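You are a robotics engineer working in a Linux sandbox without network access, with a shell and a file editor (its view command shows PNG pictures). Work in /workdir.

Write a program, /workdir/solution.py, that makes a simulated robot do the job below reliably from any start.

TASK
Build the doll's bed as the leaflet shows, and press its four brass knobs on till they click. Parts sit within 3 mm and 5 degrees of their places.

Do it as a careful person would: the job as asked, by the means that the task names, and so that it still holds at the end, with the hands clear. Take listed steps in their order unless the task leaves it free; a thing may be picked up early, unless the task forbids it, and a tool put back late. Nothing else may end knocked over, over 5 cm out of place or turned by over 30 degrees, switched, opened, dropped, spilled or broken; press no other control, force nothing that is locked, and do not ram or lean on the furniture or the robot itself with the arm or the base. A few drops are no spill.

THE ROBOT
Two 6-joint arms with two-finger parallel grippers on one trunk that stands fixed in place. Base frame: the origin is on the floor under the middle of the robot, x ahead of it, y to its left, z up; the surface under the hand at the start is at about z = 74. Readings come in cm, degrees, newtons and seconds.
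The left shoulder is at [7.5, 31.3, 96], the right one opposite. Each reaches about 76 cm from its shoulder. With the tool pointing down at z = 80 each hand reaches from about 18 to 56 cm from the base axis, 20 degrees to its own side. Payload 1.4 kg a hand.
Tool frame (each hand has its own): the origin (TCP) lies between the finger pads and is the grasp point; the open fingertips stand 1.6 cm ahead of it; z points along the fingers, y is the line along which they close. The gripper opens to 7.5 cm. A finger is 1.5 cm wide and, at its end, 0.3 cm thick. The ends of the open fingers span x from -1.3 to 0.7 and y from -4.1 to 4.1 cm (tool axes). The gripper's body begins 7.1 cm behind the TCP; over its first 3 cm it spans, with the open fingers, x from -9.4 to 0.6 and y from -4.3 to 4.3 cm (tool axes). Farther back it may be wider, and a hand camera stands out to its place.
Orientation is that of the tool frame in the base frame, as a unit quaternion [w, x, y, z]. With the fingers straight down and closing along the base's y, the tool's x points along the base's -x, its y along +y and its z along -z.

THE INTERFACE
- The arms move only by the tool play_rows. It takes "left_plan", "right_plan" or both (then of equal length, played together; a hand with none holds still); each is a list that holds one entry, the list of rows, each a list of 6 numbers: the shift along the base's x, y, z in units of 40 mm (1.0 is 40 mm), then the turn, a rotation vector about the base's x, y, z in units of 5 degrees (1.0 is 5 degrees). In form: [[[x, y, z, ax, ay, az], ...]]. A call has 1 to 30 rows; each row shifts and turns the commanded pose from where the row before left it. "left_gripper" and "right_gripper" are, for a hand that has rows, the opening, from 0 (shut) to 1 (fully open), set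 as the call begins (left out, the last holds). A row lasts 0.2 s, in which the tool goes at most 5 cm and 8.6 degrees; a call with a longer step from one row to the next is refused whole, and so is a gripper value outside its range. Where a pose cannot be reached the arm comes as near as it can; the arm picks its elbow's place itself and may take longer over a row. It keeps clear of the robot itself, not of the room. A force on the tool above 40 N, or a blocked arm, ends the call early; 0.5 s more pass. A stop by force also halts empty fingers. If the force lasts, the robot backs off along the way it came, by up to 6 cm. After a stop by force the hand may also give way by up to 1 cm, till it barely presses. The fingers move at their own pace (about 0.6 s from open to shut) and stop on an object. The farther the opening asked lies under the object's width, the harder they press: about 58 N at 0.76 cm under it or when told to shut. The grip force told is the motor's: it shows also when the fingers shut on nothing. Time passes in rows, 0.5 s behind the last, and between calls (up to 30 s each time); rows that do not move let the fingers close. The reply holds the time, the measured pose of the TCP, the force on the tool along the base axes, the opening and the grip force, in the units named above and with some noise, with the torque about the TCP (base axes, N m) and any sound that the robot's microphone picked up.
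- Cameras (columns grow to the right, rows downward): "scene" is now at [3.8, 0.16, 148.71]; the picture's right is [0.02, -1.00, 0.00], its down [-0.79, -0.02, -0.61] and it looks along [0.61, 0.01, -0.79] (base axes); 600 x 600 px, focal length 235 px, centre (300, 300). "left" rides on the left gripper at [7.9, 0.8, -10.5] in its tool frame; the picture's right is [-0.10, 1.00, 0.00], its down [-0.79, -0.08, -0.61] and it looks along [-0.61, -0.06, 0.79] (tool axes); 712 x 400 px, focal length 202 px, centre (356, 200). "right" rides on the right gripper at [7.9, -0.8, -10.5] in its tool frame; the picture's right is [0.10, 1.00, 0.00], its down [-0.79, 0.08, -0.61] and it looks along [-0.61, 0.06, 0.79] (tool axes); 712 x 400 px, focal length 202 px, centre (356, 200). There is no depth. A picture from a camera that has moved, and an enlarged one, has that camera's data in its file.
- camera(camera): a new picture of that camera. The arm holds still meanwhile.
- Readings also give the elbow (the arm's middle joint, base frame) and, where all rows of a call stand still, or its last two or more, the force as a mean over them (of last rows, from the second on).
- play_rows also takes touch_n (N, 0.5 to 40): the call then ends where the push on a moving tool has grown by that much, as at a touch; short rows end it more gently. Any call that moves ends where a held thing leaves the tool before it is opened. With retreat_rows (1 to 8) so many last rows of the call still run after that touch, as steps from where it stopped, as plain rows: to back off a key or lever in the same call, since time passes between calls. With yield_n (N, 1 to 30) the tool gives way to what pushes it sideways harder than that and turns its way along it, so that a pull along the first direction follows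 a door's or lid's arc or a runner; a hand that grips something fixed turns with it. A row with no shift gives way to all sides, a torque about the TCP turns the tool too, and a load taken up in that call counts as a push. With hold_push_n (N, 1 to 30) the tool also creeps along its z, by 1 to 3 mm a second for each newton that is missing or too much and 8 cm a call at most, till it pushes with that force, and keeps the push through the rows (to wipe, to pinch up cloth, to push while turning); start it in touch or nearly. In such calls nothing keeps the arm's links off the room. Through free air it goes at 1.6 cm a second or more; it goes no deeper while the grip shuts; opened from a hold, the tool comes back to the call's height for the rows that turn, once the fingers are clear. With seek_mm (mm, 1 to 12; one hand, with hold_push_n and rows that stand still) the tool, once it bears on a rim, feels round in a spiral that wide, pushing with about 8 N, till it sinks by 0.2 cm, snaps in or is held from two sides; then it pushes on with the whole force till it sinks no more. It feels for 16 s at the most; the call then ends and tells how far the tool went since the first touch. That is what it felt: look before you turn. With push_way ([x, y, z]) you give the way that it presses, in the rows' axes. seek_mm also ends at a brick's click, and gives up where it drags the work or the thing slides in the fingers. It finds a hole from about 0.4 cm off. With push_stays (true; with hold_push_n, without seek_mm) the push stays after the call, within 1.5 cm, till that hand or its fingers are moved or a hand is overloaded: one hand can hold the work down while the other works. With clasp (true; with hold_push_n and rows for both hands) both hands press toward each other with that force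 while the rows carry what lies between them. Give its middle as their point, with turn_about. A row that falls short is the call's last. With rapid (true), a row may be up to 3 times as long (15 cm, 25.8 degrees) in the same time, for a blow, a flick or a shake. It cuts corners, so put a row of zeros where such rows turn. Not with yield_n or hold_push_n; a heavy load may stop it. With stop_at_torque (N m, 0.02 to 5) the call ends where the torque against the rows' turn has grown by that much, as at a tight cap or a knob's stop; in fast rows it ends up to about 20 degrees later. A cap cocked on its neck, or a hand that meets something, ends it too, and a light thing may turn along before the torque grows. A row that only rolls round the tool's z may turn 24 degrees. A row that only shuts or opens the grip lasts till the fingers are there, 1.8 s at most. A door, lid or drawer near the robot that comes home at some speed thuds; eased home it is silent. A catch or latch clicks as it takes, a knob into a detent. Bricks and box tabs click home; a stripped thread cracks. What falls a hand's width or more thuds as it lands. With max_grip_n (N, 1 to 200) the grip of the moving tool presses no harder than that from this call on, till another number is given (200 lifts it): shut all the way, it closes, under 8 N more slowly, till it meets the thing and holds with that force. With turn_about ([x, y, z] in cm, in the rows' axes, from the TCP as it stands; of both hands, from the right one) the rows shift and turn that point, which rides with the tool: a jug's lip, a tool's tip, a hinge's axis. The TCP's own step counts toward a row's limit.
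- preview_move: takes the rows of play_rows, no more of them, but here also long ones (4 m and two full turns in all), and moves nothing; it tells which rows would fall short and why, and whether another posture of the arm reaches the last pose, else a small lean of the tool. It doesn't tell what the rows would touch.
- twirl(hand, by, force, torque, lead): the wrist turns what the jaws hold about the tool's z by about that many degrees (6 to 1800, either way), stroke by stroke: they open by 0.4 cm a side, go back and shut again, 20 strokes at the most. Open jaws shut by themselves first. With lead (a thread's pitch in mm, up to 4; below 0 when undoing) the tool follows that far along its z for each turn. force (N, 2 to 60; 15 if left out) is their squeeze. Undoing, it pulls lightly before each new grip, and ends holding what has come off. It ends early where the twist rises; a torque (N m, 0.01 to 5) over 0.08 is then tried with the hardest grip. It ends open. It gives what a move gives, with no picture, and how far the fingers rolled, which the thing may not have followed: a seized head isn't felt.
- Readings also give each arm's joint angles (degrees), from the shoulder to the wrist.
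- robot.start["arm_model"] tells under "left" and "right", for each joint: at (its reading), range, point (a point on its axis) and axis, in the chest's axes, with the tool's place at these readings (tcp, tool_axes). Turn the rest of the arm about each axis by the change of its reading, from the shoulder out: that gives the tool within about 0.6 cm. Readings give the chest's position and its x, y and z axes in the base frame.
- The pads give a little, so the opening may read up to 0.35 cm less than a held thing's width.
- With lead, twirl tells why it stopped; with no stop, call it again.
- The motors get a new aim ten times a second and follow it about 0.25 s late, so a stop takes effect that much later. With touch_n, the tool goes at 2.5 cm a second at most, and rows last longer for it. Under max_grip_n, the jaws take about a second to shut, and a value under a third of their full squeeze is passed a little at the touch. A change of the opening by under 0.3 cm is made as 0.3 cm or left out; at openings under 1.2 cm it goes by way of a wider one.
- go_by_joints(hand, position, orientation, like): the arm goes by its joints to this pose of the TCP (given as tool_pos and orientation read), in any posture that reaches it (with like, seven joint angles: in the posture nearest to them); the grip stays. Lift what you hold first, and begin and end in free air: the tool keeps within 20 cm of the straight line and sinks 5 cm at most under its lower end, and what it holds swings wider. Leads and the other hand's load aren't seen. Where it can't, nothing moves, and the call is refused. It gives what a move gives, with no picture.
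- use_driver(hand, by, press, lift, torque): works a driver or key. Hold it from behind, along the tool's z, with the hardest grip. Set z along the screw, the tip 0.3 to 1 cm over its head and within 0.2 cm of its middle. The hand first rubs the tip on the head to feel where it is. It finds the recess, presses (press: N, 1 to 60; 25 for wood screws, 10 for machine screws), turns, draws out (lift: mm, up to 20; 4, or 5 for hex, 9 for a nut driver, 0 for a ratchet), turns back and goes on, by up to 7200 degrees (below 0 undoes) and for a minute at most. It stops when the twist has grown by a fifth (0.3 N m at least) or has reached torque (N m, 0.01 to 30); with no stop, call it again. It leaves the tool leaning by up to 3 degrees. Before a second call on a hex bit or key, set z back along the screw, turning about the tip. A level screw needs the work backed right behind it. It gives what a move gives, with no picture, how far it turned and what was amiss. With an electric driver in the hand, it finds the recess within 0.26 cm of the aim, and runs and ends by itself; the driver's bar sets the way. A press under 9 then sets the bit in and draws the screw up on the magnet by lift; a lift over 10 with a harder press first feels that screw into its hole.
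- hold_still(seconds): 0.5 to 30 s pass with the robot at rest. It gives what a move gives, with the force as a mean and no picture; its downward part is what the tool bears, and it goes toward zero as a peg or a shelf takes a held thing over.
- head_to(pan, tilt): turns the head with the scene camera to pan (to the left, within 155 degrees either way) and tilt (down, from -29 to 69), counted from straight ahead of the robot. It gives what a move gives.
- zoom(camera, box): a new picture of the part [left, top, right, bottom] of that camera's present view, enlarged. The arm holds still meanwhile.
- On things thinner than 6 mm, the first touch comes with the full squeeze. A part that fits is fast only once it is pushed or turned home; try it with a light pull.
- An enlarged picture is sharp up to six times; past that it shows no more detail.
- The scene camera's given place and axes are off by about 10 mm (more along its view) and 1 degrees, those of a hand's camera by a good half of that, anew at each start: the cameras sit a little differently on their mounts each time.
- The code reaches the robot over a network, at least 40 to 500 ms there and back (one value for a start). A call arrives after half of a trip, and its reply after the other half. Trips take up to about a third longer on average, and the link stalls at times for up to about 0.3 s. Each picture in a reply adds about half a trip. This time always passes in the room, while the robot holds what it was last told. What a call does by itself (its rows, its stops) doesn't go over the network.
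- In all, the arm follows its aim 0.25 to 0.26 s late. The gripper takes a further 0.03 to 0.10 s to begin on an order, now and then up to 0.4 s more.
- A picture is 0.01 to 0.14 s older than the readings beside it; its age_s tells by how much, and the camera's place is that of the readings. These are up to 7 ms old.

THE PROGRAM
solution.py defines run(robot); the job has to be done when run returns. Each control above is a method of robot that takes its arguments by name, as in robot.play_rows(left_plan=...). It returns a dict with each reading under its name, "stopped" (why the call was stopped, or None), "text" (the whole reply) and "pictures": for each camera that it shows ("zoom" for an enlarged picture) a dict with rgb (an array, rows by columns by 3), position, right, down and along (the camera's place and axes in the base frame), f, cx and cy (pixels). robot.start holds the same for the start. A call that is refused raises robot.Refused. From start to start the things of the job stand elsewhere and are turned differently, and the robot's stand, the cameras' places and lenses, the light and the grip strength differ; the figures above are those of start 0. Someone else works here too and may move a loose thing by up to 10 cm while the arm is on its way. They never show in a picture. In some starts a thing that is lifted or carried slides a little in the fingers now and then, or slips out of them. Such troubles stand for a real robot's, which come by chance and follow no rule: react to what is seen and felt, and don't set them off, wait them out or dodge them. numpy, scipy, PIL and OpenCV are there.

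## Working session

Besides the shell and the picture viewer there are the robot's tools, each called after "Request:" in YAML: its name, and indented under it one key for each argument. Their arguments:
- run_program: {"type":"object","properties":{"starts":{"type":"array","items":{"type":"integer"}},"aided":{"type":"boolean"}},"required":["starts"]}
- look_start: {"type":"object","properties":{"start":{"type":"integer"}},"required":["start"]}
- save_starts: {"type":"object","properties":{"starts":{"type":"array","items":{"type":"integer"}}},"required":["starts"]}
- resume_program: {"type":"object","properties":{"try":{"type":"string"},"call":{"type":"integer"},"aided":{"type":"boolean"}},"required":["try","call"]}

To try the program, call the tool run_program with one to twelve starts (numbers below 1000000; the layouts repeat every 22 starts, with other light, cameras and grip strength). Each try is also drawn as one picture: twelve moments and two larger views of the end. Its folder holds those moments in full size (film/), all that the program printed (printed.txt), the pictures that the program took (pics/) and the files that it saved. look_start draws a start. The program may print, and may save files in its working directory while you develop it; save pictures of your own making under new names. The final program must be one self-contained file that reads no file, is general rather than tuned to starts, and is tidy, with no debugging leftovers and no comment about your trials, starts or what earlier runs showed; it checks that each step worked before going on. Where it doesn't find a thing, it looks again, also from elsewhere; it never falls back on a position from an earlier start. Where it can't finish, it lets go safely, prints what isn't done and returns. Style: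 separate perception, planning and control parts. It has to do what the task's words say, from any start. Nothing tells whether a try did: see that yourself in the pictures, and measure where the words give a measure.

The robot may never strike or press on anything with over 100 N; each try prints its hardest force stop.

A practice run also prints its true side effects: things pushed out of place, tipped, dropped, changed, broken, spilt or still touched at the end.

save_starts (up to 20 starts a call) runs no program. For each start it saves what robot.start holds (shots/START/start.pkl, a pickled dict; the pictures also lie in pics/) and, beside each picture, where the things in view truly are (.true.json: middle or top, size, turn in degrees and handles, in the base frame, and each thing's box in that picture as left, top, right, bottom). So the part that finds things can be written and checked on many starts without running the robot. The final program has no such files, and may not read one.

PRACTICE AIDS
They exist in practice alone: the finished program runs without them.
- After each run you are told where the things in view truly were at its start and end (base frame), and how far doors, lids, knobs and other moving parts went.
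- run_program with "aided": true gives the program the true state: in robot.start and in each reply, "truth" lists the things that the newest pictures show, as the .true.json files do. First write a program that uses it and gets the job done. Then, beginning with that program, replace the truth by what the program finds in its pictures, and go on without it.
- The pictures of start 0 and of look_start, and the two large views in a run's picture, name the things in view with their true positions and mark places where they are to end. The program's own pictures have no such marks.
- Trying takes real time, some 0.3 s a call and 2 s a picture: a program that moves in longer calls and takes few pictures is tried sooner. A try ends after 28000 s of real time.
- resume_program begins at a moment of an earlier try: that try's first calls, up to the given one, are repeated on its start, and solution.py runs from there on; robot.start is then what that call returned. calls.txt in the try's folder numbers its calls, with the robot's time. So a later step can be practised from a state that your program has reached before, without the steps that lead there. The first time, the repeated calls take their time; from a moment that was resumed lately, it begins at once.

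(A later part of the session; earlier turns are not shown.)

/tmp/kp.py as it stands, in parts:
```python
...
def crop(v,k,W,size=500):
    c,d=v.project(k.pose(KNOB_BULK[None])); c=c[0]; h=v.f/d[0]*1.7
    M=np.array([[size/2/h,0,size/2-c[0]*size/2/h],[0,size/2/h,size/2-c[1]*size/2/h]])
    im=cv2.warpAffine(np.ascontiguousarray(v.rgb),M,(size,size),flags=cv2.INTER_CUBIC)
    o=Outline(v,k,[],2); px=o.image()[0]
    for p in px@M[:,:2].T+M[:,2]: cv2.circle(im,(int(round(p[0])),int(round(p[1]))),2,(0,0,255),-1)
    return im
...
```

View /workdir/runs/057_start239/film.png

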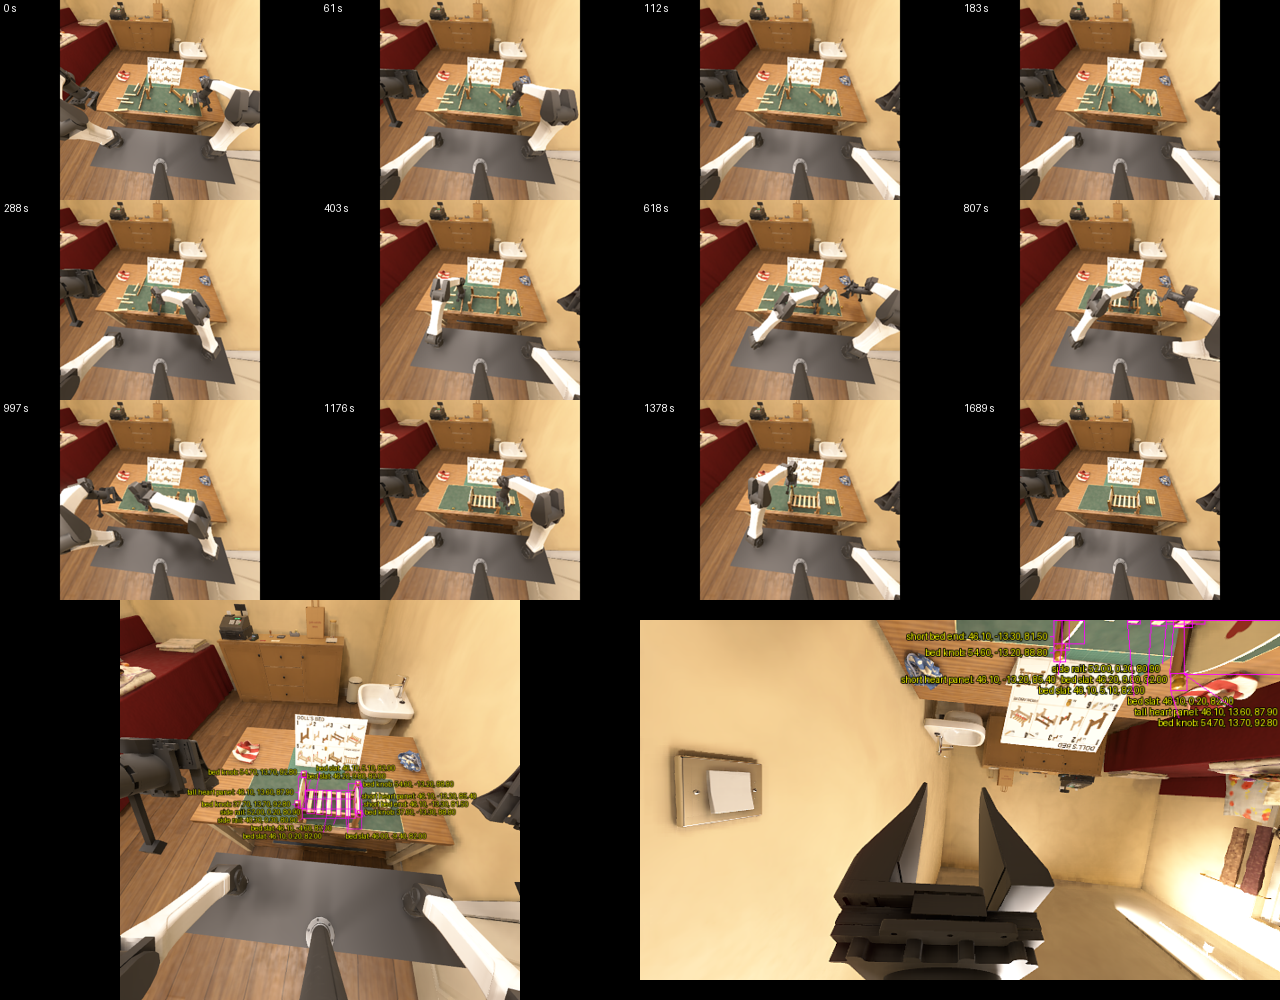

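```bash
cd /workdir; cat > dev/end057.txt <<'E'
232|46.2,-20.3,81.5,91|40.3,-6.9,80.9,-90 52.0,-6.8,80.9,90|46.1,2.7,82,0 46.2,-2.1,82,-179 46.1,-6.9,82,1 46.2,-11.7,82,1 46.2,-16.5,82,-180|46.1,6.6,87.9,-89 46.2,-20.3,85.4,-89|37.6,6.5,92.8 37.7,-20.4,88.8 54.7,-20.3,88.8 54.6,6.7,92.8
233|41.2,-25.5,81.5,90|46.9,-12.0,80.9,90 35.3,-12.0,80.9,-90|41.0,-2.4,82,-180 41.1,-7.1,82,0 41.2,-21.5,82,0 41.1,-16.8,82,-180 41.1,-12.0,82,-180|41.1,1.5,87.9,-90 41.2,-25.4,85.4,-90|49.5,1.6,92.8 32.5,1.5,92.8 49.7,-25.5,88.8 32.7,-25.4,88.8
234|46.0,-11.3,81.5,-91|52.1,2.1,80.9,89 40.4,2.3,80.9,-91|46.4,11.8,82,-1 46.0,-7.4,82,179 46.3,7.0,82,179 46.1,-2.6,82,179 46.3,2.2,82,179|46.6,15.7,87.9,-91 46.0,-11.2,85.4,-91|37.5,-11.1,88.8 38.0,15.8,92.8 55.0,15.6,92.8 54.5,-11.5,88.8
235|41.0,-27.0,81.5,-90|35.2,-13.5,80.9,90 46.8,-13.5,80.9,90|41.1,-23.1,82,0 40.9,-18.3,82,180 41.0,-8.7,82,-180 41.0,-13.5,82,-180 41.0,-3.9,82,-180|40.9,0.0,87.9,-90 41.0,-27.0,85.4,-90|32.5,-27.0,88.8 49.5,-27.0,88.8 49.5,0.1,92.8 32.5,0.0,92.8
236|41.1,-29.4,81.5,89|47.0,-16.0,80.9,-90 35.4,-15.9,80.9,90|41.2,-6.3,82,180 41.2,-25.5,82,179 41.1,-11.1,82,0 41.2,-15.9,82,180 41.1,-20.7,82,180|41.3,-2.4,87.9,-90 41.1,-29.4,85.4,-91|49.6,-29.6,88.8 49.7,-2.5,92.8 32.7,-2.4,92.8 32.6,-29.3,88.8
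237|46.0,-15.3,81.5,90|40.3,-1.8,80.9,-90 51.8,-1.8,80.9,90|46.1,7.8,82,180 46.0,-11.4,82,180 46.1,3.0,82,180 46.1,-6.6,82,180 46.0,-1.8,82,180|46.2,11.6,87.9,-90 46.0,-15.3,85.4,-90|54.6,11.6,92.8 54.5,-15.3,88.8 37.6,11.7,92.8 37.5,-15.3,88.8
238|45.9,-10.2,81.5,-91|40.4,3.4,80.9,-91 52.0,3.2,80.9,89|46.4,12.9,82,-1 46.0,-6.3,82,179 46.3,8.1,82,179 46.2,-1.5,82,-1 46.2,3.4,82,-1|46.4,16.8,87.9,-91 45.9,-10.2,85.4,-91|54.9,16.7,92.8 37.9,17.0,92.8 54.4,-10.3,88.8 37.4,-10.0,88.8
239|46.1,-13.3,81.5,-90|52.0,0.2,80.9,90 40.3,0.3,80.9,-90|46.1,-4.6,82,-180 46.2,9.8,82,180 46.1,5.1,82,0 46.0,-9.4,82,-180 46.1,0.2,82,-180|46.1,13.6,87.9,-90 46.1,-13.2,85.4,-90|54.7,13.7,92.8 54.6,-13.2,88.8 37.7,13.7,92.8 37.6,-13.3,88.8
240|41.4,-16.8,81.5,-90|35.5,-3.3,80.9,-90 47.2,-3.3,80.9,90|41.3,-8.1,82,-180 41.3,6.3,82,-180 41.5,-12.9,82,-180 41.3,1.5,82,0 41.3,-3.3,82,-180|41.4,10.1,87.9,-90 41.4,-16.8,85.4,-89|32.9,-16.9,88.8 49.8,10.2,92.8 49.9,-16.8,88.8 32.8,10.2,92.8
241|46.1,-16.7,81.5,-91|40.5,-3.1,80.9,-91 52.1,-3.2,80.9,89|46.3,6.4,82,180 46.3,-12.8,82,179 46.4,1.6,82,180 46.3,-3.2,82,180 46.2,-8.0,82,180|46.4,10.3,87.9,-90 46.1,-16.6,85.4,-91|54.9,10.2,92.8 54.6,-16.8,88.8 37.6,-16.6,88.8 37.9,10.4,92.8
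E
python dev/measure.py dev/end057.txt; cmp solution.py runs/057_start241/solution.py && echo same; head -c 600 runs/057_start234/calls.txt; echo; for d in runs/057_*; do echo $d $(grep -ci "thud" $d/calls.txt) $(grep -ci "left the\|leaves the\|slip" $d/calls.txt) $(grep -ci "click" $d/calls.txt); done; grep -n "open(\|truth\|pickle\|imwrite" solution.py | head; head -8 solution.py; tail -22 solution.py
```

```text
232 worst mm vs tall end 2.7, vs best-fit bed 1.1, height 0.0, turn 0.7
233 worst mm vs tall end 1.4, vs best-fit bed 1.3, height 0.0, turn 0.3
234 worst mm vs tall end 2.5, vs best-fit bed 0.9, height 0.0, turn 0.3
235 worst mm vs tall end 2.3, vs best-fit bed 1.0, height 0.0, turn 0.3
236 worst mm vs tall end 1.5, vs best-fit bed 1.4, height 0.0, turn 0.7
237 worst mm vs tall end 1.2, vs best-fit bed 1.2, height 0.0, turn 0.3
238 worst mm vs tall end 1.3, vs best-fit bed 1.1, height 0.0, turn 0.0
239 worst mm vs tall end 2.0, vs best-fit bed 1.3, height 0.0, turn 0.0
240 worst mm vs tall end 2.0, vs best-fit bed 1.2, height 0.0, turn 1.0
241 worst mm vs tall end 1.7, vs best-fit bed 1.3, height 0.0, turn 0.7
same
1 0.9 s go_by_joints
2 4.0 s play_rows
3 4.8 s go_by_joints
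4 8.2 s play_rows
5 8.2 s camera
6 8.8 s zoom
7 8.9 s zoom
8 9.0 s zoom
9 19.2 s play_rows
10 19.2 s camera
11 23.1 s play_rows
12 23.2 s camera
13 26.7 s play_rows
14 30.3 s play_rows
15 30.4 s camera
16 33.6 s play_rows
17 33.6 s camera
18 43.0 s play_rows
19 47.6 s play_rows
20 47.7 s camera
21 54.5 s play_rows
22 54.5 s camera
23 54.6 s zoom
24 54.7 s zoom
25 54.8 s zoom
26 61.7 s play_rows
27 61.7 s camera
28 62.0 s zoom
29 64.4 s play_rows
30 65.5 s play_rows
31 66.5 s play_rows
32 68.5 s play_rows
33 71.7 s play_rows
34 71.7 s 
runs/057_start232 0 0 0
runs/057_start233 0 0 0
runs/057_start234 0 0 0
runs/057_start235 0 0 0
runs/057_start236 0 0 0
runs/057_start237 0 0 0
runs/057_start238 0 0 0
runs/057_start239 0 0 0
runs/057_start240 0 0 0
runs/057_start241 0 0 0
"""Builds the doll's bed: two ends, two rails, five slats, two heart panels, four knobs.

Lengths are in cm and angles in degrees unless a name says otherwise.
Sections: geometry, models, perception, planning, control, the job.
"""
import collections
import contextlib
import functools
        lacks += [f"the {slot.name} hasn't clicked" for slot in self.unclicked()]
        askew = slots[0].part and slots[1].part and abs(skew(slots[1])) > 0.3
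        return lacks + ["the bed is askew"] * bool(askew)

    def withdraw(self):
        """Leaves the hands empty and clear of the bed, as far as that can be done."""
        for step, hand in itertools.product((self.put_away, self.put_down, Hand.rest), self.hands.values()):
            try:
                step(hand)
            except Exception as trouble:  # the next step may still work
                print(f"Setback: {trouble}.")


def run(robot):
    job = Job(robot)
    try:
        job.build()
    except Exception as trouble:  # whatever it was, the hands still have to let go
        print(f"Stopped: {trouble}.")
    job.withdraw()
    lacks = job.undone()
    print("Not done: " + "; ".join(lacks) + "." if lacks else "The bed is built and all four knobs have clicked.")
```

```bash
cd /workdir; python - <<'E'
from PIL import Image
import glob
out=Image.new('RGB',(5*380,2*300))
for i,d in enumerate(sorted(glob.glob('runs/057_*'))):
    f=sorted(glob.glob(d+'/film/*'))
    if i==0: print(f)
    f=[x for x in f if x.endswith(('png','jpg'))][-1]
    im=Image.open(f).convert('RGB'); w,h=im.size
    out.paste(im.crop((int(w*.25),int(h*.27),int(w*.8),int(h*.27+w*.55*300/380))).resize((380,300),Image.LANCZOS),((i%5)*380,(i//5)*300))
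out.save('/tmp/ends057.png')
E
```

```text
['runs/057_start232/film/00_0s.png', 'runs/057_start232/film/01_47s.png', 'runs/057_start232/film/02_101s.png', 'runs/057_start232/film/03_146s.png', 'runs/057_start232/film/04_220s.png', 'runs/057_start232/film/05_310s.png', 'runs/057_start232/film/06_489s.png', 'runs/057_start232/film/07_698s.png', 'runs/057_start232/film/08_860s.png', 'runs/057_start232/film/09_1008s.png', 'runs/057_start232/film/10_1247s.png', 'runs/057_start232/film/11_1398s.png']
```

View /tmp/ends057.png

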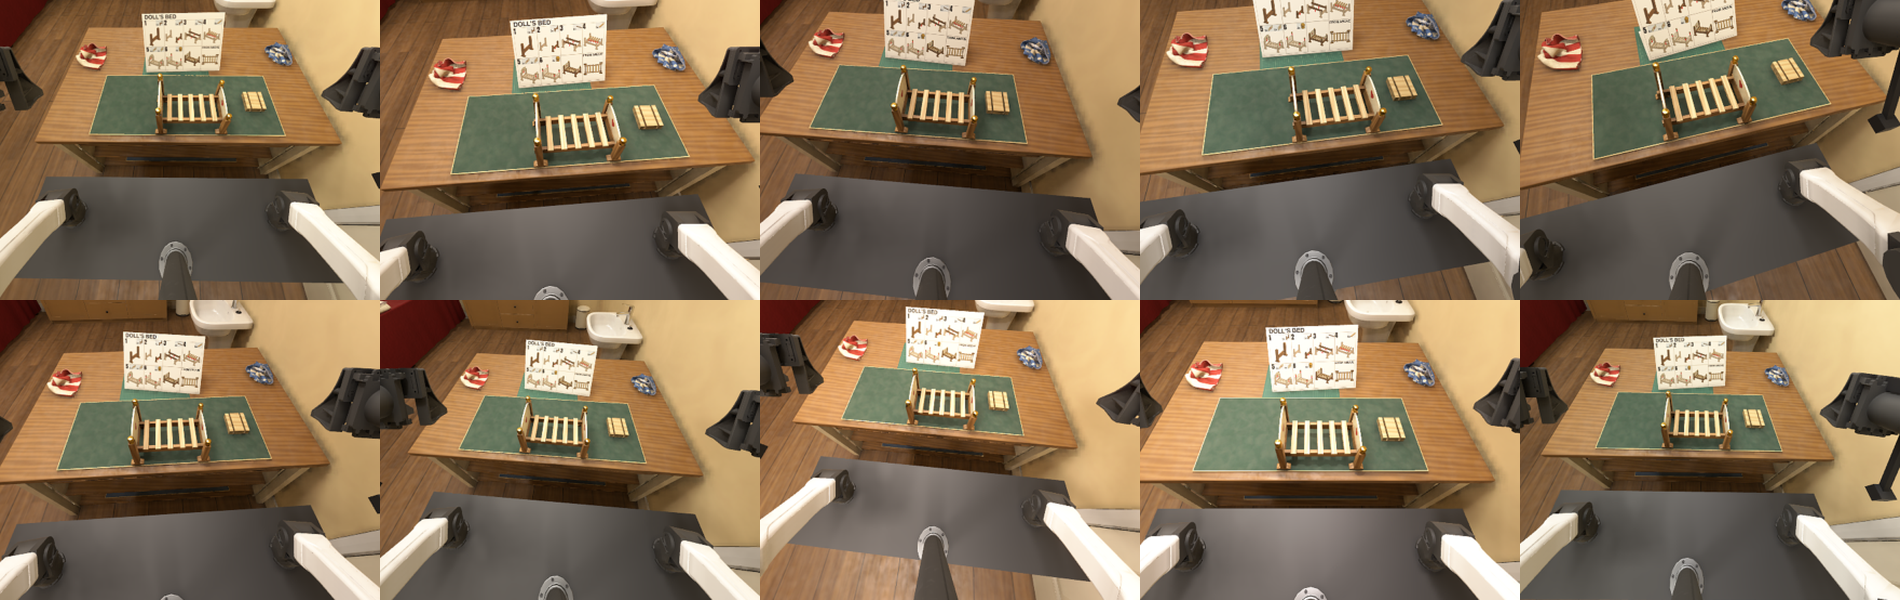

